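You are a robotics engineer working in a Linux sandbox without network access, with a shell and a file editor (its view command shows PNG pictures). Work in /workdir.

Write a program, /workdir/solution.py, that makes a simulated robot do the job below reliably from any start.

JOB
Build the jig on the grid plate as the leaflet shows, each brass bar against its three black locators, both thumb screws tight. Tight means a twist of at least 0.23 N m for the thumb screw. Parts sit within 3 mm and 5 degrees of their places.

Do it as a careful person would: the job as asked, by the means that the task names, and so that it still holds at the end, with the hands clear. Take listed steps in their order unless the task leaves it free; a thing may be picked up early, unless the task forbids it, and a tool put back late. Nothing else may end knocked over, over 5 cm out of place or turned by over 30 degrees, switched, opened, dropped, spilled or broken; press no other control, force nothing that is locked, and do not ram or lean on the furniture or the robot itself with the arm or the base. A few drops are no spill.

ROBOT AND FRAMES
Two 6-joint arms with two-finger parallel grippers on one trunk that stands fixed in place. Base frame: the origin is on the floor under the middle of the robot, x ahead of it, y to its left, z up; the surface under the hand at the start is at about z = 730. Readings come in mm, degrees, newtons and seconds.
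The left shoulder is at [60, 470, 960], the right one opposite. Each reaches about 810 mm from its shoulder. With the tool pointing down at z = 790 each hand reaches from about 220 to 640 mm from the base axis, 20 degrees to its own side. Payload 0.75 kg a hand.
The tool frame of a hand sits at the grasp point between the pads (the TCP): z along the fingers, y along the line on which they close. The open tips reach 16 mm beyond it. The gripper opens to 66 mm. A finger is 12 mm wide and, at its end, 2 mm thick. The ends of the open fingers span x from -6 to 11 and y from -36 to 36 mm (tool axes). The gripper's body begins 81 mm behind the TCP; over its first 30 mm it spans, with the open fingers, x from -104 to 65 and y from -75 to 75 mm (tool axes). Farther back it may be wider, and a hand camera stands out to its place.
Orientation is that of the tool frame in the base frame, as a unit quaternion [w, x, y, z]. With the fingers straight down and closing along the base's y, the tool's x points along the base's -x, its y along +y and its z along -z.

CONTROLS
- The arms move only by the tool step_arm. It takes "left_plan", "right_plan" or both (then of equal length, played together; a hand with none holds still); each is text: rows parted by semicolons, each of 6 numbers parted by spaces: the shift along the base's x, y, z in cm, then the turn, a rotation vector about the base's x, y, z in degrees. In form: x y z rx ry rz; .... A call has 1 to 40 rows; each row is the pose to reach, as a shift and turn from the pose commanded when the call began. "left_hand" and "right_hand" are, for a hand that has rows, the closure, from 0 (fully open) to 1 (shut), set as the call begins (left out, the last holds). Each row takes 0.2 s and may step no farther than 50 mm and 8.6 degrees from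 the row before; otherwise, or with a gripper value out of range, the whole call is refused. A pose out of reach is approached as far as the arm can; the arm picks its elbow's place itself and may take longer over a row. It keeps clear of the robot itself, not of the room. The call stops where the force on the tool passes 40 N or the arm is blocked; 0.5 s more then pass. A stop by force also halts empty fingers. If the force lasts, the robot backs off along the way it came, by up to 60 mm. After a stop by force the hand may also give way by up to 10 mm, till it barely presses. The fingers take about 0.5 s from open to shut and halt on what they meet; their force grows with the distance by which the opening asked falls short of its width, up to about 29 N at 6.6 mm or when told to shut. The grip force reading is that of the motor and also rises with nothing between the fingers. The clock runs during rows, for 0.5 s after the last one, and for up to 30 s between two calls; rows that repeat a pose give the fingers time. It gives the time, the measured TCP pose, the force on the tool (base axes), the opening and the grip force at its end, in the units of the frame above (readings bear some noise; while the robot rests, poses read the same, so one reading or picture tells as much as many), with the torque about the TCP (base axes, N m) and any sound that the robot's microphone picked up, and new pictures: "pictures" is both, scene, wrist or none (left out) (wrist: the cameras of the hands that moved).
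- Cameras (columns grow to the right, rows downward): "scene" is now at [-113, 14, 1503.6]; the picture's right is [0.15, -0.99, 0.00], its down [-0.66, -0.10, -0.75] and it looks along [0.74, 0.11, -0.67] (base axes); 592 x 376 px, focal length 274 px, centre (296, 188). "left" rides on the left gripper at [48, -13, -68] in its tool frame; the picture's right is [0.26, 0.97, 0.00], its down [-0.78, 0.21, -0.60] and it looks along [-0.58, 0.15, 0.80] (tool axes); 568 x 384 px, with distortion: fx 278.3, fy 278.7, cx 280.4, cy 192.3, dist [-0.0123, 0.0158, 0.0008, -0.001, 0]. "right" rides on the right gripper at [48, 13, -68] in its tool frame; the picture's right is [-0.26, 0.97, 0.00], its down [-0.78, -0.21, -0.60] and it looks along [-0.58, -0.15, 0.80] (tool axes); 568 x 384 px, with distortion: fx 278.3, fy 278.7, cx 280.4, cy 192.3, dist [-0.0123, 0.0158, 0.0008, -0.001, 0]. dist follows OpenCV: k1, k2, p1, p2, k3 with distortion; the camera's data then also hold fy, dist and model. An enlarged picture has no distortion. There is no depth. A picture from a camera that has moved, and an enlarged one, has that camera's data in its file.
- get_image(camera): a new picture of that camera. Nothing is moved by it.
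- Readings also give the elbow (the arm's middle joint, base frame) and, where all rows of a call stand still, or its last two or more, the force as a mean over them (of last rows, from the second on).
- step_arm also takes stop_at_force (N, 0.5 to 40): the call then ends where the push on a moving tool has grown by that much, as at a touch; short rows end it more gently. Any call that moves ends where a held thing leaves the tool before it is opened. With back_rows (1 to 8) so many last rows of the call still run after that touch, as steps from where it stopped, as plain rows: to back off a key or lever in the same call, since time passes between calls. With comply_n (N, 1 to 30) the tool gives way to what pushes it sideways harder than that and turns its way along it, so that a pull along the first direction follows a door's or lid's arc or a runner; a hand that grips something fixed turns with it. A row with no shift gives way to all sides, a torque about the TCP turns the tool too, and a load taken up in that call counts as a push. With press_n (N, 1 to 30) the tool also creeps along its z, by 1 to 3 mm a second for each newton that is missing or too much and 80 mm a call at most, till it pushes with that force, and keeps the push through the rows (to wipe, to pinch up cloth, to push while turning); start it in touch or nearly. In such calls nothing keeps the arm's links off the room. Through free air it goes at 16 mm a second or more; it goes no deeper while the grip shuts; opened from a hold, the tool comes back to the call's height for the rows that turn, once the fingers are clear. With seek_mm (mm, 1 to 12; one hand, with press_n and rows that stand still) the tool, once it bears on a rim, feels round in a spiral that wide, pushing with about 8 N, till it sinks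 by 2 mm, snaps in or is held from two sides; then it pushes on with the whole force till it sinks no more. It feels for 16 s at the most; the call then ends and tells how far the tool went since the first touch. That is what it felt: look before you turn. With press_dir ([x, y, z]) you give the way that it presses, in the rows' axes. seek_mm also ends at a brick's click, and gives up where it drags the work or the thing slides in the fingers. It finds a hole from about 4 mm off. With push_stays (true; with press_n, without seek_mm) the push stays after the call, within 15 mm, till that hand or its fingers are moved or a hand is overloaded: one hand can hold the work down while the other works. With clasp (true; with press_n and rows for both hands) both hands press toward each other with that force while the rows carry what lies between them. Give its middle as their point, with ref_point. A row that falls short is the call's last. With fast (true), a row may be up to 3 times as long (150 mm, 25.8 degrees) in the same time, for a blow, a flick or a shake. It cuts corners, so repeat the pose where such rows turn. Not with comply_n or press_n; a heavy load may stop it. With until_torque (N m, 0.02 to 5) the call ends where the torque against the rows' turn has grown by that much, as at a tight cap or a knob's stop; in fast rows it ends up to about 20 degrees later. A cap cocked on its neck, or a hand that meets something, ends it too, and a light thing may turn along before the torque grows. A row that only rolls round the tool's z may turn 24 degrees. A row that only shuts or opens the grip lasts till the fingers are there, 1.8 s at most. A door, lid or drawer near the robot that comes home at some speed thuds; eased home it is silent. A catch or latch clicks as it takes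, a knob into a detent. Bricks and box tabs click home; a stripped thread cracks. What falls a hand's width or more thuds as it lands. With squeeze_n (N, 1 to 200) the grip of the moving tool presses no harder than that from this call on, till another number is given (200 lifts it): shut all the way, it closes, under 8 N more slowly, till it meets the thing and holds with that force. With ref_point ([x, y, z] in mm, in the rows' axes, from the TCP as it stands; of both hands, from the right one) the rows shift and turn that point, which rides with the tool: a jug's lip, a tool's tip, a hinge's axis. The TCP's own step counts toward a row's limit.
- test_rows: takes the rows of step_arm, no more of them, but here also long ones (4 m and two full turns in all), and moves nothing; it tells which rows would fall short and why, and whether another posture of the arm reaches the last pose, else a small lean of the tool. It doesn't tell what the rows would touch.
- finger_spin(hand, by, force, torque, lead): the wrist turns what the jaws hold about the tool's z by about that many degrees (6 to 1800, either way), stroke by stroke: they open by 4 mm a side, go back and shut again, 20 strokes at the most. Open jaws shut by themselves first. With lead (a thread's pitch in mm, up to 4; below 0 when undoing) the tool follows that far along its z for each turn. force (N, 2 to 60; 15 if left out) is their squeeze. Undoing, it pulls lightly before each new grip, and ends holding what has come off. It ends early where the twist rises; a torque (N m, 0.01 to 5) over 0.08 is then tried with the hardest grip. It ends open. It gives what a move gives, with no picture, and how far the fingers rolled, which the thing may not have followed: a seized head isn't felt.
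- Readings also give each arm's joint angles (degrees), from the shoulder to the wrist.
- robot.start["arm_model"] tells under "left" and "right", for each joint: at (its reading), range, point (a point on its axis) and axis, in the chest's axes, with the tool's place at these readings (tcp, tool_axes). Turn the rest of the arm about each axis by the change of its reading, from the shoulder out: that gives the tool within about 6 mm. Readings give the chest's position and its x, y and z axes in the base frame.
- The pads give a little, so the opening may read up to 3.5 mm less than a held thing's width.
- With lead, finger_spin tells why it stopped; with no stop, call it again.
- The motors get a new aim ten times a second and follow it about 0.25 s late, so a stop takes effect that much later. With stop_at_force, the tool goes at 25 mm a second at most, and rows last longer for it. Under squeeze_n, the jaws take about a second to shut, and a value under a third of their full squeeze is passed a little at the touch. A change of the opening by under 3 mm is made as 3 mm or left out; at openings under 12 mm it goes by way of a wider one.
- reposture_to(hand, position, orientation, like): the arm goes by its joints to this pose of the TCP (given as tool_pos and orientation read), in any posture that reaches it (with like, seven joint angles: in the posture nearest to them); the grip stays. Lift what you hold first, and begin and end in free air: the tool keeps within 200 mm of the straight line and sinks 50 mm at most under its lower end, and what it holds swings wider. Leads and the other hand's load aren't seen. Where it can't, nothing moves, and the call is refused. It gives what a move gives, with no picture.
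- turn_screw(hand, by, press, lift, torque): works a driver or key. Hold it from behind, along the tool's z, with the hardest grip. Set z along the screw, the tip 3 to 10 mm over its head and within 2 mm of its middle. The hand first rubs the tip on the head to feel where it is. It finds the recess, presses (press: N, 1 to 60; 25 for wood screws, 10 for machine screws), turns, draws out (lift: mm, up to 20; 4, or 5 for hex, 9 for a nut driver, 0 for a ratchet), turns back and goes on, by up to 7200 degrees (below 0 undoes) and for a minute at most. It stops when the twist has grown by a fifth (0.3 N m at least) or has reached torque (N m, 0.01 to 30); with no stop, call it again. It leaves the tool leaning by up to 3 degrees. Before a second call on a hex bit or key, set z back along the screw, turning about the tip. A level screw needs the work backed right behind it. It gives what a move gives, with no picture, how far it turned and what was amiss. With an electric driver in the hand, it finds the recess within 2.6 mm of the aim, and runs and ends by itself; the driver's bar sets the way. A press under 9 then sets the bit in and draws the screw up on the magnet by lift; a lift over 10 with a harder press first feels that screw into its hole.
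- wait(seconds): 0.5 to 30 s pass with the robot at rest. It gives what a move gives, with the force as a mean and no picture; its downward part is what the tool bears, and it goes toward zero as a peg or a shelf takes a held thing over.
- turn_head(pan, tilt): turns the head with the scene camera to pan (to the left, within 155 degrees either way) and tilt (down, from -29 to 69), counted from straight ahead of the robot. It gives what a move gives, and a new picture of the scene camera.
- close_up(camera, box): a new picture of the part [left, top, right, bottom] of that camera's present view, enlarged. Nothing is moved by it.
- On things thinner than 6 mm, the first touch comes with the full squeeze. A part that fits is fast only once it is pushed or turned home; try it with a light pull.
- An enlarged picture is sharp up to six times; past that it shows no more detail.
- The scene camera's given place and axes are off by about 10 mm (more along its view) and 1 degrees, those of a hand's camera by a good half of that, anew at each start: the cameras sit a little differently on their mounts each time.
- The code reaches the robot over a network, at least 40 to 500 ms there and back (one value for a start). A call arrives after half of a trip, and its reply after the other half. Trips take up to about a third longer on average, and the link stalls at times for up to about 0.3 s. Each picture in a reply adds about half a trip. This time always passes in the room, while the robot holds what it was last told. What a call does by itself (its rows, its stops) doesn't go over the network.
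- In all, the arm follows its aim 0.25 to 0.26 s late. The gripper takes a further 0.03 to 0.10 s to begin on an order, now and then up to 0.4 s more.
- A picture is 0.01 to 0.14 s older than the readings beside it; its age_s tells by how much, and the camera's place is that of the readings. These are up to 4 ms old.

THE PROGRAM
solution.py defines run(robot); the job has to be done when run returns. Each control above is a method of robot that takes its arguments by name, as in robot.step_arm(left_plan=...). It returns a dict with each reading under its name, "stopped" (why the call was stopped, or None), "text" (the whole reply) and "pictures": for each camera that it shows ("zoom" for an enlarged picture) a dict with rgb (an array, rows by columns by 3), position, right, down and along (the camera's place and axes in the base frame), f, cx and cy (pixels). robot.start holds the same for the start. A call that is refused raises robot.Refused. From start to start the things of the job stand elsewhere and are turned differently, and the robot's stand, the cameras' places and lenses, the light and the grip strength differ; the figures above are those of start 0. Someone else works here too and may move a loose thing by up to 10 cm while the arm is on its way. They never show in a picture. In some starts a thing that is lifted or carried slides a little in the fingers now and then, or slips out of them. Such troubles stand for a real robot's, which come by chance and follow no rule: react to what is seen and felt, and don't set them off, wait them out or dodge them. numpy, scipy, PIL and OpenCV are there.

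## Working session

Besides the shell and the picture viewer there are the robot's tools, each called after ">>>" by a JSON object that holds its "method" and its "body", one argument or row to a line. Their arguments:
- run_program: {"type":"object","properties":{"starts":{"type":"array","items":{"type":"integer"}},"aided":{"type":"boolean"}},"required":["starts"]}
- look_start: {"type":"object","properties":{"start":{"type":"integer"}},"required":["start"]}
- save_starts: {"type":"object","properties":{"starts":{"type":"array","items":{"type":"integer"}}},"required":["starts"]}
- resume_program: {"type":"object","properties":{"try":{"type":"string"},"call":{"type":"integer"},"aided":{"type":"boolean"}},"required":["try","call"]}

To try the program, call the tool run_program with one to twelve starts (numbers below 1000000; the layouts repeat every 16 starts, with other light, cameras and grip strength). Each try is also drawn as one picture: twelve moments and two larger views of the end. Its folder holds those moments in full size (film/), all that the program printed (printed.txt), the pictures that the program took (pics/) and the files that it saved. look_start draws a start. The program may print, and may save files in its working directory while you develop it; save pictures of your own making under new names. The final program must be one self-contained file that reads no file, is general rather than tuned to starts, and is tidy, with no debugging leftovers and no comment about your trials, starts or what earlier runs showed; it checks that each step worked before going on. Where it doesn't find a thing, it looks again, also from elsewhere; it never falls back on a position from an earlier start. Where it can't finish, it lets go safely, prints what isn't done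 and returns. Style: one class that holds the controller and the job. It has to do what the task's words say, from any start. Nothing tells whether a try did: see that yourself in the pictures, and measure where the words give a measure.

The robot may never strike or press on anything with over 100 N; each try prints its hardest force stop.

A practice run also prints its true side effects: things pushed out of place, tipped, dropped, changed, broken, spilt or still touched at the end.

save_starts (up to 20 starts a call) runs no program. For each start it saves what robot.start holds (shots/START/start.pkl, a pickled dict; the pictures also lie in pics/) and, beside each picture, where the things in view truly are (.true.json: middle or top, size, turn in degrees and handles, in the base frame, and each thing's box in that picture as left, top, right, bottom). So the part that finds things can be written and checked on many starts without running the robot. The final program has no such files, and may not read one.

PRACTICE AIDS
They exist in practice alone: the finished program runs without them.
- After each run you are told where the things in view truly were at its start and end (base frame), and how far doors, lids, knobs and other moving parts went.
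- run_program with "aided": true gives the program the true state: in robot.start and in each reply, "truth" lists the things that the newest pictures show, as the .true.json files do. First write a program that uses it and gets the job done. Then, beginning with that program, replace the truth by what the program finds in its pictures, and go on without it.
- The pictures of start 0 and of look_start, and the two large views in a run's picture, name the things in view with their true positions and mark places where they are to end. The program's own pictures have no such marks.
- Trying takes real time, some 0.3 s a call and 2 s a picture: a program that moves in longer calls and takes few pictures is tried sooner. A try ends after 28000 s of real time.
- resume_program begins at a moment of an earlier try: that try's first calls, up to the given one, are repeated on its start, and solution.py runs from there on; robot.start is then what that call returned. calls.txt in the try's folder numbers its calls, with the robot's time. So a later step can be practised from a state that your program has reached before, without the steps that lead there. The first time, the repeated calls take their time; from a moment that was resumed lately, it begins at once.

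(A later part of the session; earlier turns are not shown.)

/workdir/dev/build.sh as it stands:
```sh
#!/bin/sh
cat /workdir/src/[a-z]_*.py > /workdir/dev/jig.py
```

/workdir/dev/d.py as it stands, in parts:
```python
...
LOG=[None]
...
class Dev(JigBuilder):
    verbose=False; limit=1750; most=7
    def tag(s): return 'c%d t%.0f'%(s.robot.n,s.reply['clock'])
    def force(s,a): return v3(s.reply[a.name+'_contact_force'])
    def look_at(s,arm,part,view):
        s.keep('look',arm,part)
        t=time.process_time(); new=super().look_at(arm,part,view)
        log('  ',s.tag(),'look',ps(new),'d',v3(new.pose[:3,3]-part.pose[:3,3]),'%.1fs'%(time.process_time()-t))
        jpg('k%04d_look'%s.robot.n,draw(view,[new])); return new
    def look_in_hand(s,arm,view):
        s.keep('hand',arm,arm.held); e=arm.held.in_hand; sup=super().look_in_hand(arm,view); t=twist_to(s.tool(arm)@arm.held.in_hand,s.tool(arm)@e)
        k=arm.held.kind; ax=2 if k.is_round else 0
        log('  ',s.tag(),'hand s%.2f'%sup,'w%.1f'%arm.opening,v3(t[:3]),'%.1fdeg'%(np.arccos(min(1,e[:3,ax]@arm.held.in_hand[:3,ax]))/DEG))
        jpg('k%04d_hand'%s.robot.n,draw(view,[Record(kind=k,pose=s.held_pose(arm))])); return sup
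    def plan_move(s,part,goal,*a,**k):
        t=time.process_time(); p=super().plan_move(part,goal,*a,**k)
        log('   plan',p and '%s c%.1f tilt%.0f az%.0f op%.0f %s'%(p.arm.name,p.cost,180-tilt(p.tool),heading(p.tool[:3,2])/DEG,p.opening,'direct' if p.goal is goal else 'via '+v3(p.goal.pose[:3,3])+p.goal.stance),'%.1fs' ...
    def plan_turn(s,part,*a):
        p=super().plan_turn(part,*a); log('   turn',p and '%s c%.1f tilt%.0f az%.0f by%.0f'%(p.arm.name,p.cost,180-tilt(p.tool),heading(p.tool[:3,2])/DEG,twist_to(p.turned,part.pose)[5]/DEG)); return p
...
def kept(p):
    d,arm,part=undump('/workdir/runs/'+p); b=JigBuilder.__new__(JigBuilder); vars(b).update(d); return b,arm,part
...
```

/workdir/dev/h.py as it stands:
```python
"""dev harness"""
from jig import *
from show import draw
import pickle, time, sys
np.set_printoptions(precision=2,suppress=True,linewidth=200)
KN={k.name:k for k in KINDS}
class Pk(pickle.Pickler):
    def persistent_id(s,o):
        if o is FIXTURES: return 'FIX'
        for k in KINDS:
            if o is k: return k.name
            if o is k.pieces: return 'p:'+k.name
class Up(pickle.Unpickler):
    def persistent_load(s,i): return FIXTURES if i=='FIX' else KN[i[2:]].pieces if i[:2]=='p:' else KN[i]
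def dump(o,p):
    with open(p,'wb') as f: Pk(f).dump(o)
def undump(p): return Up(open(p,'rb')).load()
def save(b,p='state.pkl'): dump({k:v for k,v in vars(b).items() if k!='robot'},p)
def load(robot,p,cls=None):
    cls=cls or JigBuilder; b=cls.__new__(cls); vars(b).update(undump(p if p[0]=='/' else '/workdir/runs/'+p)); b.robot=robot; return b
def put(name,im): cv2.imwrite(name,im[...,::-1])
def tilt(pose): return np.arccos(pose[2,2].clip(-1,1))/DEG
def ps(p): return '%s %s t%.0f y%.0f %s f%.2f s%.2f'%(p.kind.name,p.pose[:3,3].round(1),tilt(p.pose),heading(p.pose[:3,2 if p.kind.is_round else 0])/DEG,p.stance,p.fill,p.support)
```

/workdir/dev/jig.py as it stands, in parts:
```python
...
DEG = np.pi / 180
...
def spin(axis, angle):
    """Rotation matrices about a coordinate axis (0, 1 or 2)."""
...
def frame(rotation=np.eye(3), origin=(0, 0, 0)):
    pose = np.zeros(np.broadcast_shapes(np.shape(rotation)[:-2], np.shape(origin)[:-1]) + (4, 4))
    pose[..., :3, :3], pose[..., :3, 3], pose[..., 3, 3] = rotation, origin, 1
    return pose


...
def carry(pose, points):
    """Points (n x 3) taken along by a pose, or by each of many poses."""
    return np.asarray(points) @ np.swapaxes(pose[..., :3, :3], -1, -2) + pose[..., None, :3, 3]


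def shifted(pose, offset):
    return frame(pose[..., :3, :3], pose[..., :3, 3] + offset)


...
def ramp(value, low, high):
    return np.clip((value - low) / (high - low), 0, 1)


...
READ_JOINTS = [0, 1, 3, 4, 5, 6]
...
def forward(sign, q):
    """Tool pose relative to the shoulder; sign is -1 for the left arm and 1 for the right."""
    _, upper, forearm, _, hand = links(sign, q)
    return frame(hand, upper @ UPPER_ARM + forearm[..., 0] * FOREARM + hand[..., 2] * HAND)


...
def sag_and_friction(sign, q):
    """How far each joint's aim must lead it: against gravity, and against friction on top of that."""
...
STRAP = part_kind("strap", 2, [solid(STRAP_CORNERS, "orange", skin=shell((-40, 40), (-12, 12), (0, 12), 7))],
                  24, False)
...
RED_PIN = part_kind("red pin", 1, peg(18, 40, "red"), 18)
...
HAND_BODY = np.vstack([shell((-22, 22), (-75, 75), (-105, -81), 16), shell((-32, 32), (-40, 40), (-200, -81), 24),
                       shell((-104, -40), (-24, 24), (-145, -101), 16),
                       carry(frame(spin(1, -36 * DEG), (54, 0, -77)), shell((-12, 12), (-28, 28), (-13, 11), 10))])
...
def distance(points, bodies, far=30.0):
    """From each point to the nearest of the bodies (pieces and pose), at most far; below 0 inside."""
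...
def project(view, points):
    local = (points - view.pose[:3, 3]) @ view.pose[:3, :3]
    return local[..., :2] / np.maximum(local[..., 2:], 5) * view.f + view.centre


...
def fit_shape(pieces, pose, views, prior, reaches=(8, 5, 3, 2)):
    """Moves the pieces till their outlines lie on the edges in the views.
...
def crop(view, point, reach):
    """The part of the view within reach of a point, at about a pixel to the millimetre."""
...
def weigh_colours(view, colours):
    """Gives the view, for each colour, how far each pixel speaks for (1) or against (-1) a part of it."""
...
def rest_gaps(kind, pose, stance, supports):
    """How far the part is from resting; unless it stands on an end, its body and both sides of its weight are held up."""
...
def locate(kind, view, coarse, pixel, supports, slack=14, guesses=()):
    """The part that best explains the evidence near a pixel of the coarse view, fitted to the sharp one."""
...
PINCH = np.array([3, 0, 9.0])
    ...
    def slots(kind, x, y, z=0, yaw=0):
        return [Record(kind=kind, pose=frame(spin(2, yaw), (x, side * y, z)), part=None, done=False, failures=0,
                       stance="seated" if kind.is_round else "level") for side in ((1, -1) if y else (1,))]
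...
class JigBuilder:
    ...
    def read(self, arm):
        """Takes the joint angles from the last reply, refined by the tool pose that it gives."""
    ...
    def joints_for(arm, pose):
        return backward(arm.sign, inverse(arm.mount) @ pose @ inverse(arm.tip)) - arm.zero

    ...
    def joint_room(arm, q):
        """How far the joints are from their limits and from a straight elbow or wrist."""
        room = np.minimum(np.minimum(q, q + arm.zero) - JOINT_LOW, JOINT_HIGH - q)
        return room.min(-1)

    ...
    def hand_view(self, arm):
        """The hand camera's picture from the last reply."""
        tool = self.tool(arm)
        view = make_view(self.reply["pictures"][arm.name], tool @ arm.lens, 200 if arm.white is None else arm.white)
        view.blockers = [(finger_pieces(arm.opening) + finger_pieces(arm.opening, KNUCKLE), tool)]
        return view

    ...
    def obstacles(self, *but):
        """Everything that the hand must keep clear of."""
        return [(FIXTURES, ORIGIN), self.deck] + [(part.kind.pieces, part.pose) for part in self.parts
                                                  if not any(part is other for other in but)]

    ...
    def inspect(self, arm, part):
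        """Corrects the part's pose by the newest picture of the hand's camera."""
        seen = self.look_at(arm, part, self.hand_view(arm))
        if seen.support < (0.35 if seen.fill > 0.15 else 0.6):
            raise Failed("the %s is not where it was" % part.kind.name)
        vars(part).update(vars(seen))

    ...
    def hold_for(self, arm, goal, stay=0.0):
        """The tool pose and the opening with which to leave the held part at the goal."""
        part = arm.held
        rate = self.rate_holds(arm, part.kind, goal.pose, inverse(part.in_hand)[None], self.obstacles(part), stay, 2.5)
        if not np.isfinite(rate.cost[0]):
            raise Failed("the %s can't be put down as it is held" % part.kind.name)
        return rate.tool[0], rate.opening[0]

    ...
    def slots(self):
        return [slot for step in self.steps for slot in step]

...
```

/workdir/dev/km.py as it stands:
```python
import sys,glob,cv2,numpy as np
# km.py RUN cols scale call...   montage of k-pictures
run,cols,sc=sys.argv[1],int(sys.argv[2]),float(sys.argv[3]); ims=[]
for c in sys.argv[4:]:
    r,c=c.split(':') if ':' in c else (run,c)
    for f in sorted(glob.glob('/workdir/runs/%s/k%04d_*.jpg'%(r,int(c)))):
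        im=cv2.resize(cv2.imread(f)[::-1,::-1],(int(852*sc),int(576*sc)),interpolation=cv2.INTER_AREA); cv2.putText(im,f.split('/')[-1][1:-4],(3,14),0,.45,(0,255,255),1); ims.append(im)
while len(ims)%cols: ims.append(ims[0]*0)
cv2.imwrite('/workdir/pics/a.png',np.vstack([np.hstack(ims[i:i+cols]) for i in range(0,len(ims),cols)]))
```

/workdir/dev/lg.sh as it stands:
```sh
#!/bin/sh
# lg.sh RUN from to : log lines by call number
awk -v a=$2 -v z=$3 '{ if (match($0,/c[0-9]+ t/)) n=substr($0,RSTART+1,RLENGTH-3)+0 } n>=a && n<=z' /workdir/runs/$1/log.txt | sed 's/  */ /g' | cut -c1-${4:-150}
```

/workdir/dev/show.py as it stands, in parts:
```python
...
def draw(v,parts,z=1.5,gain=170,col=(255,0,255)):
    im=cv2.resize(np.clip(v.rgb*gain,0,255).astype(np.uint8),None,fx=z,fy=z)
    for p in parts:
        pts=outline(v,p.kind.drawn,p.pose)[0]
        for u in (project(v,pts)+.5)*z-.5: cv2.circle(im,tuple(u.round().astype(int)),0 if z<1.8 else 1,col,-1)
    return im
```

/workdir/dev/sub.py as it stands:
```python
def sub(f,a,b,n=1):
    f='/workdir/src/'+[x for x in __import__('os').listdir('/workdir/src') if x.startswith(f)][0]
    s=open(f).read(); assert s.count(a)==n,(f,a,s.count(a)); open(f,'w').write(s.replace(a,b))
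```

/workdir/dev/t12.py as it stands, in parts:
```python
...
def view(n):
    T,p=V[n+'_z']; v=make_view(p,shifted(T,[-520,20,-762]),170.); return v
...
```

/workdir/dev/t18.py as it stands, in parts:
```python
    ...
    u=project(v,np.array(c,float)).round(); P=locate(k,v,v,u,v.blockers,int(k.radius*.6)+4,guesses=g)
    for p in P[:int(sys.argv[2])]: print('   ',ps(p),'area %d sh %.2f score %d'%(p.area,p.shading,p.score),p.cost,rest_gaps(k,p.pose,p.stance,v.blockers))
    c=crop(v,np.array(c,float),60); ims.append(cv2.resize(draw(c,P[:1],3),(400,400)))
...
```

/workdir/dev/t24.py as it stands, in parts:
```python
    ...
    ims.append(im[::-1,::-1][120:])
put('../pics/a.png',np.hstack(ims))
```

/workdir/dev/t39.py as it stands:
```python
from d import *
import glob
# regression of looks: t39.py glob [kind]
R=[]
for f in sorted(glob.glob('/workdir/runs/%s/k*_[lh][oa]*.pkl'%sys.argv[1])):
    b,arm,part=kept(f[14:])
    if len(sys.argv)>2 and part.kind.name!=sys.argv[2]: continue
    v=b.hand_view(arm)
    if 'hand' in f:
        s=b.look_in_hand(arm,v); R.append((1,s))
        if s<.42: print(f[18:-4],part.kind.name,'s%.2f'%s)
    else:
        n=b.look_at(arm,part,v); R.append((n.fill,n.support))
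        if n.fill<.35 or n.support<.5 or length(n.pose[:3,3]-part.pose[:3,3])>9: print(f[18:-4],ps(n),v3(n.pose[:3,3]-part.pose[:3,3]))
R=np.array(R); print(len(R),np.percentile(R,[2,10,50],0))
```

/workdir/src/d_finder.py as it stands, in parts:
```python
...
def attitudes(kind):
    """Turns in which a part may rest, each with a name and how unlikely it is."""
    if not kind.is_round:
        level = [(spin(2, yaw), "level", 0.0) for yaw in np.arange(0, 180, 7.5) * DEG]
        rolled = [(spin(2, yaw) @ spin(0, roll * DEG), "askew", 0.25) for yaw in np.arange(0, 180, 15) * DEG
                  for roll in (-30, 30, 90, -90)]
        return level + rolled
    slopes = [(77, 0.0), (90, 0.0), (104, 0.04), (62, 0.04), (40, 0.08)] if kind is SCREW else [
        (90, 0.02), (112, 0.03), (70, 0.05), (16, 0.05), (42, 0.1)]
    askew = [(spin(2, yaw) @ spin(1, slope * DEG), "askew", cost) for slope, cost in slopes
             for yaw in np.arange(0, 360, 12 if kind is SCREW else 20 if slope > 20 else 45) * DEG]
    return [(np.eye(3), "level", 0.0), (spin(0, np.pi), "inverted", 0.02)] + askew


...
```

```bash
cd /workdir; sh dev/lg.sh 028_start8 48 64 130; echo ...; sh dev/lg.sh 028_start8 330 360 130; echo ...; sh dev/lg.sh 028_start8 410 460 130; python dev/km.py 028_start7 3 .55 65 66 311 323 028_start8:53 028_start8:348
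```

```text
 c51 t105 look pad [30.3 60.3 0. ] t0 y-21 seated f0.23 s0.77 d (0.3 0.3 0.0) 0.5s
c51 t105 FILL pad (30.0 -60.0 0.0)
 plan right c1.5 tilt35 az90 op40 direct 0.9s
 c53 t114 look pad [-112.5 -390.8 -6.8] t110 y-175 askew f-0.31 s0.07 d (28.7 3.7 13.2) 0.2s
c53 t114 FAILED the pad is not where it was
c62 t119 survey 6.7s 20
 pad [-201.4 -356.2 -21. ] t90 y149 askew f0.84 s0.84
c62 t119 FILL pad (30.0 -60.0 0.0)
 c62 t119 seek pad (-206.5 -353.0 -21.0)
 c63 t130 look pad [-200.9 -356.7 -21.1] t90 y148 askew f0.86 s0.79 d (-0.0 0.0 0.1) 0.5s
 plan right c7.0 tilt40 az-38 op40 direct 0.4s
 c64 t134 look pad [-201. -356.6 -20.9] t90 y148 askew f0.89 s0.94 d (-0.1 0.1 0.1) 0.5s
 plan right c9.7 tilt42 az-45 op34 direct 0.4s
...
 c331 t681 look heel post [-101.9 -373.6 -16.4] t102 y-180 askew f1.00 s0.81 d (1.0 -0.3 -0.3) 0.6s
 plan right c7.4 tilt44 az-14 op38 direct 1.1s
 c332 t684 look heel post [-102. -373.5 -16.3] t102 y-179 askew f1.00 s0.82 d (-0.1 0.1 0.1) 0.6s
 plan right c5.8 tilt44 az-13 op38 direct 1.1s
 c338 t696 hand s0.89 w19.1 (-0.2 0.5 0.2) 1.0deg
 c339 t702 hand s0.78 w19.1 (-0.0 0.0 -0.5) 2.3deg
 c344 t709 entered after 5
 c348 t715 look heel post [ 2.4 -116.9 27.8] t180 y-59 inverted f0.95 s0.42 d (2.4 3.1 27.8) 0.7s
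c348 t715 FAILED the heel post does not sit in its place
c357 t722 survey 4.4s 20
c357 t722 FILL brass bar (-4.0 60.0 12.0)
 plan left c0.4 tilt35 az10 op50 direct 0.2s
 c358 t732 look brass bar [ 90. 202.1 -19.7] t1 y9 level f0.90 s0.85 d (0.3 -0.4 -0.1) 0.4s
 plan left c1.4 tilt40 az10 op50 direct 0.2s
...
 c414 t846 look strap [-0.4 90.7 28. ] t0 y89 level f0.60 s0.70 d (-0.5 0.8 0.6) 0.3s
c414 t846 FILL strap (0.0 -90.0 28.0)
 plan right c0.9 tilt10 az24 op42 direct 0.2s
 c416 t854 look strap [ 75.3 -274.3 -20. ] t0 y25 level f0.80 s0.64 d (-0.1 -0.2 -0.0) 0.3s
 plan right c1.6 tilt15 az25 op42 direct 0.2s
 c420 t863 hand s0.71 w23.8 (0.5 0.6 -1.3) 1.1deg
 c421 t866 hand s0.72 w23.8 (-0.2 0.2 -0.2) 0.4deg
 c429 t878 look strap [ -1. -91.8 28. ] t0 y89 level f0.82 s0.75 d (0.0 -0.7 0.4) 0.3s
 in_place True strap [-0.4 91. 28. ] t0 y90 level f0.60 s0.70
 in_place False strap [ -1.6 -92.1 28. ] t0 y89 level f0.82 s0.75
c436 t882 survey 4.7s 20
 in_place True brass bar [-3.7 59.5 12. ] t0 y-0 level f0.78 s0.79
c436 t882 FILL strap (0.0 -90.0 28.0)
 c436 t882 seek strap (-1.6 -92.1 34.0)
 c439 t904 look strap [ -1.8 -92.2 28. ] t0 y89 level f0.77 s0.70 d (0.0 0.0 -0.0) 0.4s
 plan right c0.0 tilt15 az89 op42 direct 0.3s
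 c440 t909 look strap [ -1.3 -91.9 28. ] t0 y89 level f0.80 s0.76 d (0.5 0.3 0.0) 0.3s
 plan right c0.5 tilt20 az89 op42 direct 0.3s
 c445 t919 hand s0.69 w23.8 (-1.9 1.8 -1.4) 1.4deg
 c446 t920 hand s0.72 w23.8 (-0.0 0.3 -0.1) 0.6deg
 c451 t929 look strap [ -0.6 -90.7 28.1] t0 y89 level f0.77 s0.74 d (-0.3 -1.5 0.4) 0.3s
 in_place True strap [-0.4 91. 28. ] t0 y90 level f0.60 s0.70
 in_place True strap [ -0.8 -91.1 28. ] t0 y89 level f0.77 s0.74
c458 t933 survey 2.5s 20
 in_place True brass bar [-3.6 59.5 12. ] t0 y-0 level f0.78 s0.79
 in_place True brass bar [ -3.7 -59.6 12. ] t0 y0 level f0.75 s0.80
c458 t933 FILL thumb screw (0.0 90.0 40.0)
 plan left c0.1 tilt27 az-177 op48 direct 0.5s
 c459 t940 look thumb screw [-39.6 463.4 -17. ] t89 y1 askew f0.90 s0.66 d (-1.4 -0.2 0.4) 0.5s
 plan left c0.7 tilt29 az-176 op48 direct 0.5s
```

View /workdir/pics/a.png

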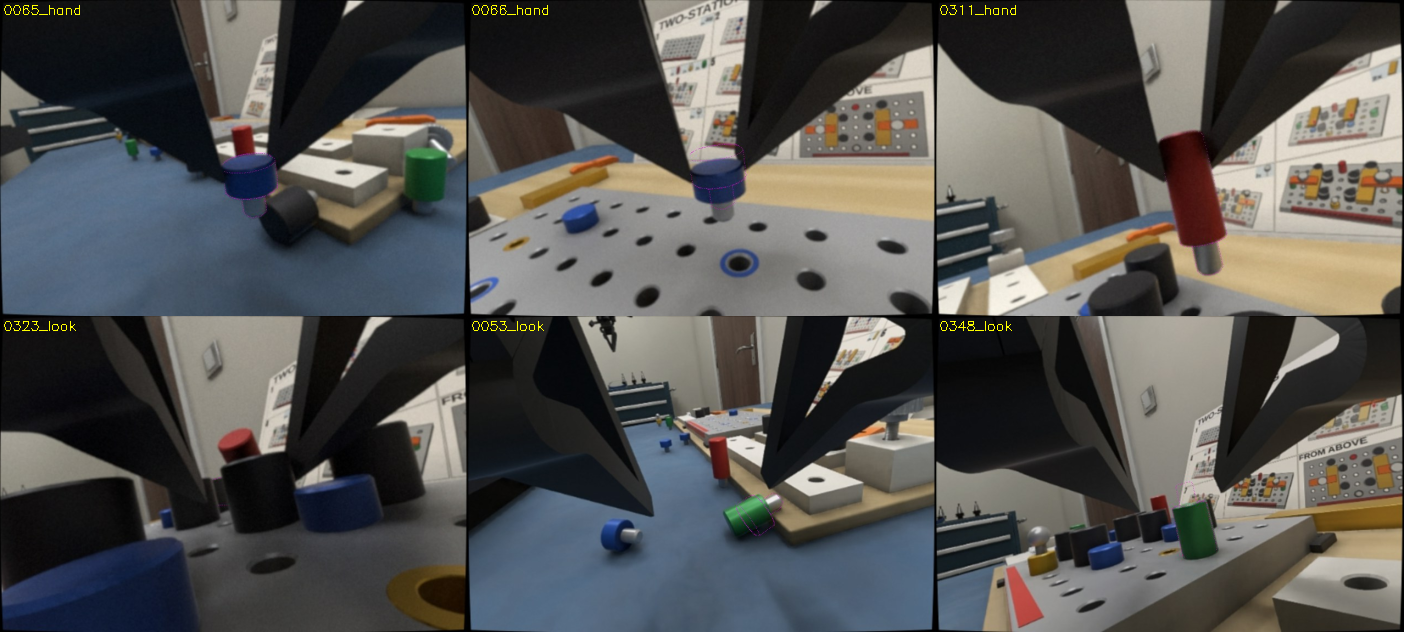

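```bash
cd /workdir/dev; sed -n '312,324p' ../runs/028_start7/calls.txt | cut -c1-330; cat > t41.py <<'E'
from d import *
b,arm,part=kept('028_start7/k0311_hand.pkl'); b.look_in_hand(arm,b.hand_view(arm))
sl=[s for s in b.slots() if s.kind is RED_PIN][0]
tool,op=b.hold_for(arm,sl,stay=4)
print('zero',arm.zero/DEG,'q',arm.q/DEG,tool[:3,3],180-tilt(tool))
for dz in (40,15,0,-8,-14):
    T=shifted(tool,dz*Z); q=b.joints_for(arm,T); print(dz,q/DEG,b.joint_room(arm,q)/DEG,distance(carry(T,HAND_BODY),b.obstacles(part)).min().round(1),(q+sag_and_friction(arm.sign,q)[0])/DEG)
b,arm,part=kept('028_start7/k0323_look.pkl'); print(arm.q/DEG,b.tool(arm)[:3,3],(b.tool(arm)@arm.lens)[:3,3],b.reply['text'][:300])
print([ (j['range']) for j in undump('/workdir/shots/7/start.pkl')['arm_model']['right']['joints']] if 0 else '')
E
python t41.py; python - <<'E'
import pickle,glob
s=pickle.load(open(glob.glob('/workdir/shots/*/start.pkl')[0],'rb')); print(s['arm_model']['right']['range'])
E
```

```text
312 760.2 s step_arm
313 761.7 s step_arm
314 763.2 s step_arm
315 764.7 s step_arm
316 766.2 s step_arm
317 768.0 s step_arm
318 769.9 s step_arm
319 771.3 s step_arm
320 772.5 s step_arm
321 773.8 s step_arm
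322 775.5 s step_arm
323 778.7 s step_arm
324 781.3 s step_arm
zero [ 0.1  -0.14  0.66 -1.74  0.98 -2.25] q [ 36.18  64.55  43.81  59.12  22.58 -64.58] [56.44 -7.02 43.24] 60.100021946532294
40 [ 35.55  65.7   41.44  57.92  23.93 -63.83] 6.300006238715235 30.0 [ 35.55  64.1   40.81  58.18  23.82 -63.83]
15 [ 35.55  68.66  40.41  61.52  22.91 -67.78] 3.3445304711892345 23.5 [ 35.55  67.05  39.78  61.78  22.82 -67.78]
0 [ 35.55  70.62  39.39  63.4   22.45 -69.84] 1.3795853677397178 10.7 [ 35.55  69.01  38.77  63.66  22.37 -69.84]
-8 [ 35.55  71.73  38.71  64.29  22.25 -70.8 ] 0.267710230237325 9.2 [ 35.55  70.13  38.09  64.54  22.17 -70.8 ]
-14 [ 35.55  72.6   38.14  64.89  22.12 -71.46] -0.5975828526817436 7.4 [ 35.55  70.99  37.51  65.14  22.04 -71.46]
[ 34.96  60.91  60.26  82.23  20.72 -90.78] [ 23.78 -35.94  33.04] [-33.25 -97.06  18.21] clock: 778.7
left_tool_pos: [250.5, 560.4, 1056.1]
left_orientation: [0.0, -0.005, 1.0, 0.002]
left_contact_force: [1.3, -0.1, 0.3]
left_mean force: [0.39, -0.16, 0.12]
left_ft_torque: [-0.04, -0.01, 0.01]
left_gripper_width: 45.9
left_gripper_force: 0.1
left_joint angles: [-25.2, -28.2, 0.0, 117.6,

[[-175.0, 175.0], [-104.0, 70.0], [0.0, 0.0], [2.0, 178.0], [-175.0, 175.0], [-105.0, 126.0], [-175.0, 175.0]]
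```

```bash
cd /workdir/dev; cat t19.py; cat > e1.py <<'E'
from sub import sub
sub('a','''JOINT_HIGH = np.array([120, 72, 150''','''JOINT_HIGH = np.array([120, 70.5, 150''')
sub('m','''        start, rows, pending = forward(arm.sign, arm.aim), [arm.aim], list(aims)
''','''        start, rows, pending = forward(arm.sign, arm.aim), [arm.aim], list(np.clip(aims, *arm.limits))
''')
sub('m','''        self.read(arm)
        arm.aim = arm.q + sag''','''        arm.limits = (np.array(start["arm_model"][name]["range"])[READ_JOINTS] + [0.4, -0.4]).T * DEG
        self.read(arm)
        arm.aim = arm.q + sag''')
sub('o','''        for pivot in np.array([0, 15, -15, 35, -35, 60, -60, 85, -85]) * DEG:
            start = tool @ frame(spin(1, pivot), PINCH) @ frame(origin=-PINCH) @ expected
            pose, support = fit_shape(part.kind.drawn, start, [view], prior, (14, 9, 6, 4, 3, 2))
            best = max(best, (support - 0.12 * bool(pivot), pose), key=itemgetter(0))
''','''        for drop, pivot in [(0, 0), (6, 0), (0, 15), (0, -15), (12, 0), (-6, 0), (6, 20), (6, -20),
                            (0, 35), (0, -35), (0, 60), (0, -60), (0, 85), (0, -85)]:
            start = shifted(tool @ frame(spin(1, pivot * DEG), PINCH) @ frame(origin=-PINCH) @ expected, -drop * Z)
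            pose, support = fit_shape(part.kind.drawn, start, [view], prior, (14, 9, 6, 4, 3, 2))
            best = max(best, (support - 0.1 * bool(drop or pivot), pose), key=itemgetter(0))
''')
E
python e1.py; sh build.sh; grep -n "arm.aim = arm.aim\|arm.aim = rows" jig.py
```

```text
from h import *
from scenes import PC
import os
S=pickle.load(open('scenes.pkl','rb'))
def builder(s):
    b=load(None,'015_start5/state.pkl'); d=np.r_[np.subtract((520,-20),PC[s]),0]
    for a in b.arms: a.zero=np.zeros(6); a.tip=np.eye(4); a.mount=frame(origin=a.shoulder-[*PC[s],762])
    b.deck=(b.deck[0],frame(origin=-np.r_[PC[s],762])); b.steps=leaflet_steps()
    f=f'/tmp/parts{s}.pkl'
    if not os.path.exists(f):
        v,T=S[s]; v.blockers=[(FIXTURES,ORIGIN)]; dump(find_parts(v,[(k,k.count) for k in KINDS],[],v.blockers),f)
    b.parts=undump(f); return b
if __name__=='__main__':
  for s in map(int,sys.argv[1:]):
    b=builder(s); txt='%d:'%s; t=time.time()
    for slot in b.slots():
        c=b.loose_parts(slot.kind)
        if not c: txt+=' [MISSING %s]'%slot.kind.name; continue
        p=max(c,key=lambda p:p.pose[1,3]*np.sign(slot.pose[1,3])); rests=[]; hist=''; what='%s %s t%d y%d'%(p.kind.name,p.pose[:3,3].round().astype(int),tilt(p.pose),heading(p.pose[:3,2*p.kind.is_round])/DEG)
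        for k in range(6):
            plan=b.plan_move(p,slot,rests) or b.plan_turn(p) or b.plan_move(p,slot,rests,slack=1.5)
            if plan is None: hist+=' NONE'; break
            if plan.goal is slot: hist+=' %.0f'%plan.cost if hist or plan.cost>6 else ''; break
            hist+=' turn' if plan.goal is None else ' via%.0f'%plan.cost
            p.pose=plan.turned if plan.goal is None else nudged(plan.goal.pose,np.r_[2,-2,-.5,0,0,.03])
        if hist: txt+=' [%s:%s]'%(what,hist)
        p.pose=slot.pose; slot.part=p
    print(txt,'%.0fs'%(time.time()-t),flush=True)
945:        arm.aim = rows[-1]
964:            arm.aim = arm.aim + self.LEARNING * (arm.q - last)
```

```bash
cd /workdir/dev; export OMP_NUM_THREADS=1; sed -i 's/\[0.4, -0.4\]/[0.6, -0.6]/' ../src/m_control.py; sh build.sh; rm -f /tmp/parts*.pkl; (timeout 560 python t19.py 0 7 10 13 15 1 2 3 > o1 & timeout 560 python t19.py 4 5 6 8 9 11 12 14 > o2; wait); cat o1 o2
```

```text
0: 16s
7: [red pin [ -97 -302   -8] t0 y160: via6 1] [strap [ 167 -306  -20] t0 y114: NONE] [thumb screw [  36 -394   -9] t64 y48: 6] 31s
10: [pad [-129 -352  -20] t179 y-30: via8 2] [brass bar [106 210 -20] t0 y0: via9 3] [strap [ 158 -306  -20] t0 y89: turn 2] 28s
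13: [strap [122 348 -20] t0 y90: turn 1] 18s
15: [pad [-188 -230  -20] t179 y-48: via8 2] [red pin [-140 -335  -20] t0 y-33: via6 1] [strap [ 179 -323  -20] t0 y120: turn 3] 38s
1: [locator [-174  216   -6] t179 y-96: via4 0] [red pin [-164 -295  -23] t88 y-164: via7 2] 41s
2: [brass bar [133 167 -20] t0 y104: via9 0] 21s
3: [locator [-138 -204  -18] t90 y170: via8 0] 28s
4: [red pin [-117 -385  -22] t91 y178: via7 2] [strap [136 413 -32] t0 y-1: NONE] 35s
5: [strap [139 320 -20] t0 y72: turn 1] 24s
6: [pad [-181  332  -21] t89 y163: via7 3] [red pin [-179 -283  -23] t90 y-170: via7 2] [strap [165 288 -20] t0 y83: turn 1] 43s
8: [heel post [-103 -373  -16] t102 y-177: 6] [brass bar [ 135 -138  -20] t0 y94: turn 2] 21s
9: [brass bar [126 147 -20] t0 y78: turn 3] [MISSING strap] 20s
11: 22s
12: 19s
14: 17s
```

```bash
cd /workdir/dev; export OMP_NUM_THREADS=1; cat > e1.py <<'E'
from sub import sub
sub('a','''JOINT_HIGH = np.array([120, 70.5, 150''','''JOINT_HIGH = np.array([120, 71, 150''')
sub('n','''        cost = (ramp(room, 20 * DEG, 0) * 1.6) ** 2 + stay * ramp(abs(high - arm.q).max(-1), 0, 40 * DEG)
        return np.where((room > (3 - slack) * DEG) & (abs(high - low).max(-1) < 40 * DEG), cost, np.inf)
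''','''        cost = 2.5 * ramp(room, 19 * DEG, 0) ** 2 + 4 * ramp(room, 5 * DEG, 0)
        cost += stay * ramp(abs(high - arm.q).max(-1), 0, 40 * DEG)
        return np.where((room > max(2 - slack, 0.7) * DEG) & (abs(high - low).max(-1) < 40 * DEG), cost, np.inf)
''')
E
python e1.py; sh build.sh; (timeout 560 python t19.py 0 7 10 13 15 > o1 & timeout 560 python t19.py 4 5 6 8 9  > o2; wait); cat o1 o2
```

```text
0: 14s
7: [strap [ 167 -306  -20] t0 y114: turn 3] [thumb screw [  36 -394   -9] t64 y48: 7] 14s
10: [pad [-129 -352  -20] t179 y-30: via8 2] [brass bar [106 210 -20] t0 y0: via8 3] [strap [ 158 -306  -20] t0 y89: turn 2] 26s
13: [strap [122 348 -20] t0 y90: turn 1] 17s
15: [pad [-188 -230  -20] t179 y-48: via8 2] [strap [ 179 -323  -20] t0 y120: turn 3] 25s
4: [red pin [-117 -385  -22] t91 y178: via7 2] [strap [136 413 -32] t0 y-1: NONE] 30s
5: [strap [139 320 -20] t0 y72: turn 1] 21s
6: [pad [-181  332  -21] t89 y163: via7 2] [red pin [-179 -283  -23] t90 y-170: via7 2] [strap [165 288 -20] t0 y83: turn 1] 41s
8: [heel post [-103 -373  -16] t102 y-177: 6] [brass bar [ 135 -138  -20] t0 y94: turn 2] 21s
9: [brass bar [126 147 -20] t0 y78: turn 2] [MISSING strap] 21s
```

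```bash
cd /workdir; sh dev/lg.sh 027_start4 360 385 130; cd dev; cat > t42.py <<'E'
from d import *
b,arm,part=kept('027_start4/k0363_look.pkl'); view=b.hand_view(arm)
supports=b.obstacles(part); view.blockers+=supports
middle=carry(part.pose,[part.kind.middle])[0]
coarse=weigh_colours(crop(view,middle,part.kind.radius+45),{p.colour for p in part.kind.pieces})
P=locate(part.kind,view,coarse,project(coarse,middle).round(),supports,20,[part])
for p in P: print(ps(p),'score %d'%p.score,rest_gaps(p.kind,p.pose,p.stance,supports))
put('../pics/a.png',np.hstack([draw(view,[p],1.3)[::-1,::-1] for p in P[:2]]))
E
python t42.py
```

```text
c362 t762 survey 5.1s 20
c362 t762 FILL strap (0.0 90.0 28.0)
 plan left c6.6 tilt33 az-61 op36 direct 0.2s
 c363 t772 look strap [130.1 412.7 -26.1] t0 y0 level f0.87 s0.45 d (0.9 3.1 -0.7) 0.3s
 plan None 0.2s
 turn None
 plan left c13.8 tilt0 az42 op42 direct 3.5s
 c364 t780 look strap [129.8 409.6 -20.4] t0 y-0 level f0.78 s0.58 d (-0.3 -3.1 5.8) 0.3s
 plan left c2.7 tilt5 az3 op42 direct 0.2s
c371 t791 FAILED the fingers missed the strap
 in_place True brass bar [-3.9 59.5 12. ] t0 y-0 level f0.85 s0.88
 in_place True brass bar [ -3.8 -59.4 12. ] t0 y0 level f0.90 s0.78
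c379 t796 survey 5.6s 20
 strap [131.1 422.6 -32. ] t0 y-1 level f0.69 s0.82
c379 t796 FILL strap (0.0 90.0 28.0)
 plan left c3.3 tilt20 az-1 op31 direct 0.2s
 c380 t807 look strap [130.4 421. -32.5] t1 y-1 level f0.76 s0.54 d (-0.7 -1.5 -0.6) 0.3s
 plan left c7.0 tilt20 az-2 op31 direct 0.2s
strap [131.4 412.2 -28.7] t0 y0 level f0.91 s0.47 score 2029 [0.09 0.09 0.17]
strap [128.7 408.8 -26.2] t32 y-0 askew f0.85 s0.77 score 1905 [-0.78  0.05 -0.78]
strap [129.  408.8 -26.5] t32 y-0 askew f0.85 s0.77 score 1753 [-1.32 -0.43 -1.32]
strap [132.8 412.2 -32.9] t5 y0 askew f0.89 s0.37 score 656 [-3.6  -0.98 -3.6 ]
```

View /workdir/pics/a.png

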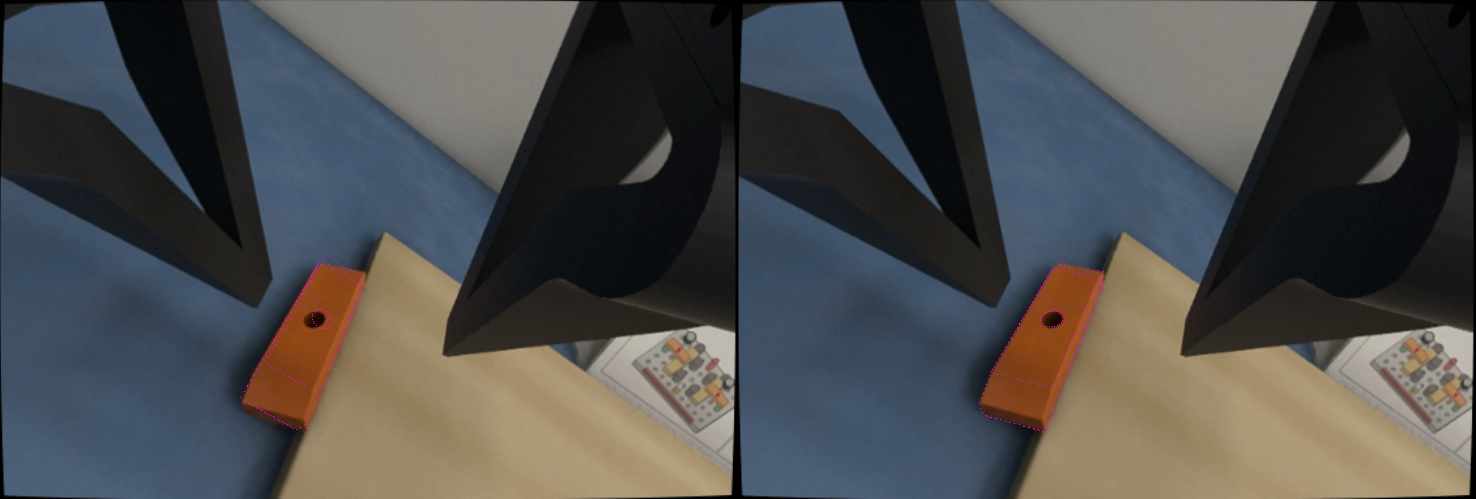

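```bash
cd /workdir/dev; export OMP_NUM_THREADS=1; sed -i 's/spin(0, roll \* DEG), "askew", 0.25)/spin(0, roll * DEG), "askew", 0.13)/' ../src/d_finder.py; sh build.sh; (python t11.py 0 1 2 3 4 5 6 7 > a1 & python t11.py 8 9 10 11 12 13 14 15 > a2; wait); cat a1 a2 | cut -d'|' -f1-3 | grep "bar\|strap"; cat > t43.py <<'E'
from d import *
b,arm,part=kept('027_start4/k0363_look.pkl'); b.inspect(arm,part); print(ps(part))
sl=[s for s in b.slots() if s.kind is STRAP][0]; b.__class__=Dev; import d; d.LOG[0]=sys.stdout
b.plan_move(part,sl,[]); b.plan_turn(part); b.plan_move(part,sl,[],slack=1.5)
E
python t43.py; python t39.py '02[78]_*' strap; python t39.py '02[78]_*' 'brass bar'
```

```text
9 n=20 5.4s | strap [  41. -399.] d43 tilt 33/0 f0.31 s0.47 |
strap [128.7 408.8 -26.2] t32 y-0 askew f0.85 s0.77
   plan left c9.3 tilt33 az-81 op31 direct 3.4s
   turn None
   plan left c8.9 tilt34 az-72 op31 direct 0.2s
start7/k0532_look strap [ 199.  -313.4  -20. ] t0 y164 level f0.69 s0.33 (33.0 -7.5 0.1)
start7/k0551_hand strap s0.36
65 [[0.54 0.39]
 [0.61 0.52]
 [0.87 0.72]]
start15/k0463_look brass bar [-184.7 -251.9  -31.5] t2 y-30 level f0.62 s0.45 (-1.1 -0.7 -0.2)
start9/k0358_look brass bar [125.1 147.1 -20. ] t0 y78 level f0.90 s0.87 (21.8 4.7 -19.8)
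start7/k0434_hand brass bar s0.40
start7/k0494_hand brass bar s0.39
87 [[0.62 0.44]
 [0.71 0.52]
 [0.88 0.73]]
```

```bash
cd /workdir/dev; sed -i 's/limit=1750; most=7/limit=2000; most=11/' d.py; grep -n "limit=" d.py
```

```text
20:    verbose=False; limit=2000; most=11
```

>>> {"method": "run_program", "body": {
  "starts": [25,29,30,31],
  "aided": true
}}

```text
start 25: the program ran to its end; ended at 1337 s after 527 calls; force stops 0; side effects: none; picture: runs/029_start25/film.png
truly, at the start (base frame, mm): rest pad middle [396.0, 337.0, 742.0], turned -24.0 degrees; rest pad middle [459.0, 230.0, 756.0], turned -90.0 degrees; locator middle [521.0, 170.0, 763.0], turned -90.0 degrees; locator middle [521.0, 230.0, 763.0], turned -90.0 degrees; locator middle [521.0, 290.0, 763.0], turned -90.0 degrees; heel post middle [371.0, 263.0, 740.0], turned 91.0 degrees; brass bar middle [644.0, 127.0, 750.0], turned -12.0 degrees; strap clamp middle [599.0, 335.0, 748.0], turned -4.0 degrees; rest pad middle [362.0, 64.0, 742.0], turned -89.0 degrees; rest pad middle [394.0, -79.0, 742.0], turned 144.0 degrees; locator middle [521.0, -210.0, 763.0], turned -90.0 degrees; locator middle [521.0, -270.0, 763.0], turned -90.0 degrees; locator middle [486.0, -383.0, 762.0], turned 48.0 degrees; heel post middle [408.0, -419.0, 750.0], turned -177.0 degrees; brass bar middle [610.0, -244.0, 750.0], turned -112.0 degrees; strap clamp middle [561.0, -419.0, 748.0], turned -95.0 degrees
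truly, at the end (base frame, mm): rest pad middle [550.0, 39.0, 762.0], turned -97.0 degrees; rest pad middle [490.0, 40.0, 762.0], turned 177.0 degrees; locator middle [490.0, 9.0, 769.0], turned 176.0 degrees; locator middle [550.0, 9.0, 769.0], turned -134.0 degrees; locator middle [580.0, 39.0, 769.0], turned -135.0 degrees; heel post middle [520.0, 100.0, 770.0], turned 134.0 degrees; brass bar middle [516.0, 40.0, 782.0], turned 90.0 degrees; strap clamp middle [521.0, 70.0, 796.0], turned -90.0 degrees; locator middle [489.0, -50.0, 769.0], turned -1.0 degrees; locator middle [549.0, -51.0, 769.0], turned -127.0 degrees; brass bar middle [515.0, -80.0, 782.0], turned -90.0 degrees; strap clamp middle [518.0, -110.0, 796.0], turned -90.0 degrees; datum ball middle [459.0, -20.0, 774.0], turned 12.0 degrees; setting post middle [579.0, -21.0, 776.0], turned -15.0 degrees; thumb screw middle [520.0, 69.0, 789.0], turned -93.0 degrees; thumb screw middle [519.0, -111.0, 789.0], turned 167.0 degrees
c527 t1334 filled 20 failures 0

start 29: the program ran to its end; ended at 1458 s after 645 calls; force stops 0; side effects: none; picture: runs/029_start29/film.png
truly, at the start (base frame, mm): rest pad middle [417.0, 8.0, 742.0], turned 29.0 degrees; rest pad middle [456.0, 122.0, 742.0], turned 165.0 degrees; locator middle [571.0, 220.0, 763.0], turned -90.0 degrees; locator middle [459.0, 293.0, 749.0], turned 131.0 degrees; locator middle [461.0, 341.0, 749.0], turned 176.0 degrees; heel post middle [421.0, 178.0, 750.0], turned 119.0 degrees; brass bar middle [655.0, 254.0, 750.0], turned 110.0 degrees; strap clamp middle [690.0, 377.0, 748.0], turned 91.0 degrees; rest pad middle [475.0, -142.0, 754.0], turned -173.0 degrees; rest pad middle [432.0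, -204.0, 742.0], turned 143.0 degrees; locator middle [538.0, -173.0, 761.0], turned -134.0 degrees; locator middle [571.0, -220.0, 763.0], turned -90.0 degrees; locator middle [571.0, -280.0, 763.0], turned -90.0 degrees; heel post middle [443.0, -290.0, 750.0], turned -82.0 degrees; brass bar middle [674.0, -180.0, 750.0], turned -90.0 degrees; strap clamp middle [668.0, -359.0, 748.0], turned -137.0 degrees
truly, at the end (base frame, mm): rest pad middle [540.0, 89.0, 762.0], turned 39.0 degrees; rest pad middle [600.0, 89.0, 762.0], turned 105.0 degrees; locator middle [540.0, 59.0, 769.0], turned -134.0 degrees; locator middle [600.0, 59.0, 769.0], turned 31.0 degrees; locator middle [630.0, 90.0, 769.0], turned -147.0 degrees; heel post middle [570.0, 149.0, 770.0], turned -14.0 degrees; brass bar middle [566.0, 89.0, 782.0], turned 90.0 degrees; strap clamp middle [569.0, 120.0, 796.0], turned 90.0 degrees; locator middle [540.0, 0.0, 769.0], turned -68.0 degrees; locator middle [600.0, 0.0, 769.0], turned -27.0 degrees; brass bar middle [566.0, -30.0, 782.0], turned -90.0 degrees; strap clamp middle [570.0, -60.0, 796.0], turned -89.0 degrees; datum ball middle [510.0, 29.0, 774.0], turned -33.0 degrees; setting post middle [630.0, 29.0, 776.0], turned -56.0 degrees; thumb screw middle [570.0, 119.0, 789.0], turned -51.0 degrees; thumb screw middle [570.0, -61.0, 789.0], turned 51.0 degrees
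the fingers did not get round the brass bar
the strap does not sit in its place
c645 t1456 filled 20 failures 3

start 30: the program ran to its end; ended at 1371 s after 569 calls; force stops 0; side effects: none; picture: runs/029_start30/film.png
truly, at the start (base frame, mm): rest pad middle [381.0, 11.0, 742.0], turned -78.0 degrees; rest pad middle [363.0, 55.0, 742.0], turned 139.0 degrees; locator middle [521.0, 170.0, 763.0], turned -90.0 degrees; locator middle [491.0, 237.0, 763.0], turned -99.0 degrees; locator middle [410.0, 277.0, 746.0], turned -92.0 degrees; heel post middle [404.0, 165.0, 750.0], turned -141.0 degrees; brass bar middle [624.0, 190.0, 750.0], turned -90.0 degrees; strap clamp middle [607.0, 364.0, 748.0], turned 72.0 degrees; rest pad middle [408.0, -110.0, 742.0], turned 172.0 degrees; rest pad middle [459.0, -270.0, 756.0], turned -90.0 degrees; locator middle [521.0, -210.0, 763.0], turned -90.0 degrees; locator middle [521.0, -270.0, 763.0], turned -90.0 degrees; locator middle [423.0, -308.0, 761.0], turned 91.0 degrees; heel post middle [390.0, -223.0, 750.0], turned -138.0 degrees; brass bar middle [654.0, -242.0, 750.0], turned 55.0 degrees; strap clamp middle [619.0, -333.0, 748.0], turned 144.0 degrees
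truly, at the end (base frame, mm): rest pad middle [490.0, 40.0, 762.0], turned -55.0 degrees; rest pad middle [550.0, 40.0, 762.0], turned 73.0 degrees; locator middle [489.0, 10.0, 769.0], turned -157.0 degrees; locator middle [549.0, 9.0, 769.0], turned -46.0 degrees; locator middle [580.0, 39.0, 769.0], turned 26.0 degrees; heel post middle [520.0, 100.0, 770.0], turned -132.0 degrees; brass bar middle [516.0, 40.0, 782.0], turned -90.0 degrees; strap clamp middle [520.0, 70.0, 796.0], turned -89.0 degrees; locator middle [489.0, -50.0, 769.0], turned -70.0 degrees; locator middle [549.0, -50.0, 769.0], turned -27.0 degrees; locator middle [579.0, -81.0, 769.0], turned -140.0 degrees; brass bar middle [515.0, -80.0, 782.0], turned 90.0 degrees; strap clamp middle [519.0, -110.0, 796.0], turned -90.0 degrees; datum ball middle [459.0, -20.0, 774.0], turned -33.0 degrees; setting post middle [579.0, -21.0, 776.0], turned -59.0 degrees; thumb screw middle [520.0, 70.0, 789.0], turned 149.0 degrees
c569 t1369 filled 20 failures 0

start 31: the program ran to its end; ended at 1542 s after 642 calls; force stops 0; side effects: none; picture: runs/029_start31/film.png
truly, at the start (base frame, mm): rest pad middle [427.0, 354.0, 742.0], turned 66.0 degrees; rest pad middle [426.0, 242.0, 742.0], turned -164.0 degrees; locator middle [571.0, 220.0, 763.0], turned -90.0 degrees; locator middle [571.0, 280.0, 763.0], turned -90.0 degrees; locator middle [571.0, 340.0, 763.0], turned -90.0 degrees; heel post middle [538.0, 390.0, 762.0], turned 138.0 degrees; brass bar middle [674.0, 240.0, 750.0], turned -90.0 degrees; strap clamp middle [740.0, 306.0, 748.0], turned -29.0 degrees; rest pad middle [463.0, -215.0, 742.0], turned 124.0 degrees; rest pad middle [382.0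, -200.0, 742.0], turned 75.0 degrees; locator middle [429.0, -162.0, 744.0], turned 95.0 degrees; locator middle [571.0, -220.0, 763.0], turned -90.0 degrees; locator middle [460.0, -264.0, 746.0], turned 92.0 degrees; heel post middle [439.0, 34.0, 750.0], turned 172.0 degrees; brass bar middle [674.0, -180.0, 750.0], turned -90.0 degrees; strap clamp middle [747.0, -292.0, 748.0], turned 121.0 degrees
truly, at the end (base frame, mm): rest pad middle [600.0, 90.0, 762.0], turned 5.0 degrees; rest pad middle [539.0, 90.0, 762.0], turned -126.0 degrees; locator middle [600.0, 0.0, 769.0], turned -146.0 degrees; locator middle [600.0, 60.0, 769.0], turned -117.0 degrees; locator middle [630.0, 90.0, 769.0], turned -71.0 degrees; heel post middle [570.0, 150.0, 770.0], turned 52.0 degrees; brass bar middle [566.0, 90.0, 782.0], turned -90.0 degrees; strap clamp middle [571.0, 120.0, 796.0], turned -90.0 degrees; locator middle [540.0, 60.0, 769.0], turned 114.0 degrees; locator middle [630.0, -30.0, 769.0], turned -36.0 degrees; locator middle [540.0, 0.0, 769.0], turned 8.0 degrees; heel post middle [570.0, -90.0, 770.0], turned -168.0 degrees; brass bar middle [566.0, -30.0, 782.0], turned -90.0 degrees; strap clamp middle [747.0, -292.0, 748.0], turned 121.0 degrees; datum ball middle [510.0, 30.0, 774.0], turned 169.0 degrees; setting post middle [630.0, 30.0, 776.0], turned -15.0 degrees
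the right arm was stopped in row 7 (right hand): the held thing left the tool; the commanded pose is now the measured one
the right arm was stopped in row 6 (right hand): the held thing left the tool; the commanded pose is now the measured one
the left arm was stopped in row 6 (left hand): the held thing left the tool; the commanded pose is now the measured one
the left arm was stopped in row 7 (left hand): the held thing left the tool; the commanded pose is now the measured one
the right arm was stopped in row 5 (right hand): the held thing left the tool; the commanded pose is now the measured one
no loose locator is seen
no hand can take the strap
no hand can take the strap
no hand can take the strap
no hand can take the strap
no hand can take the strap
no hand can take the strap
ENOUGH
c642 t1541 filled 17 failures 12
```

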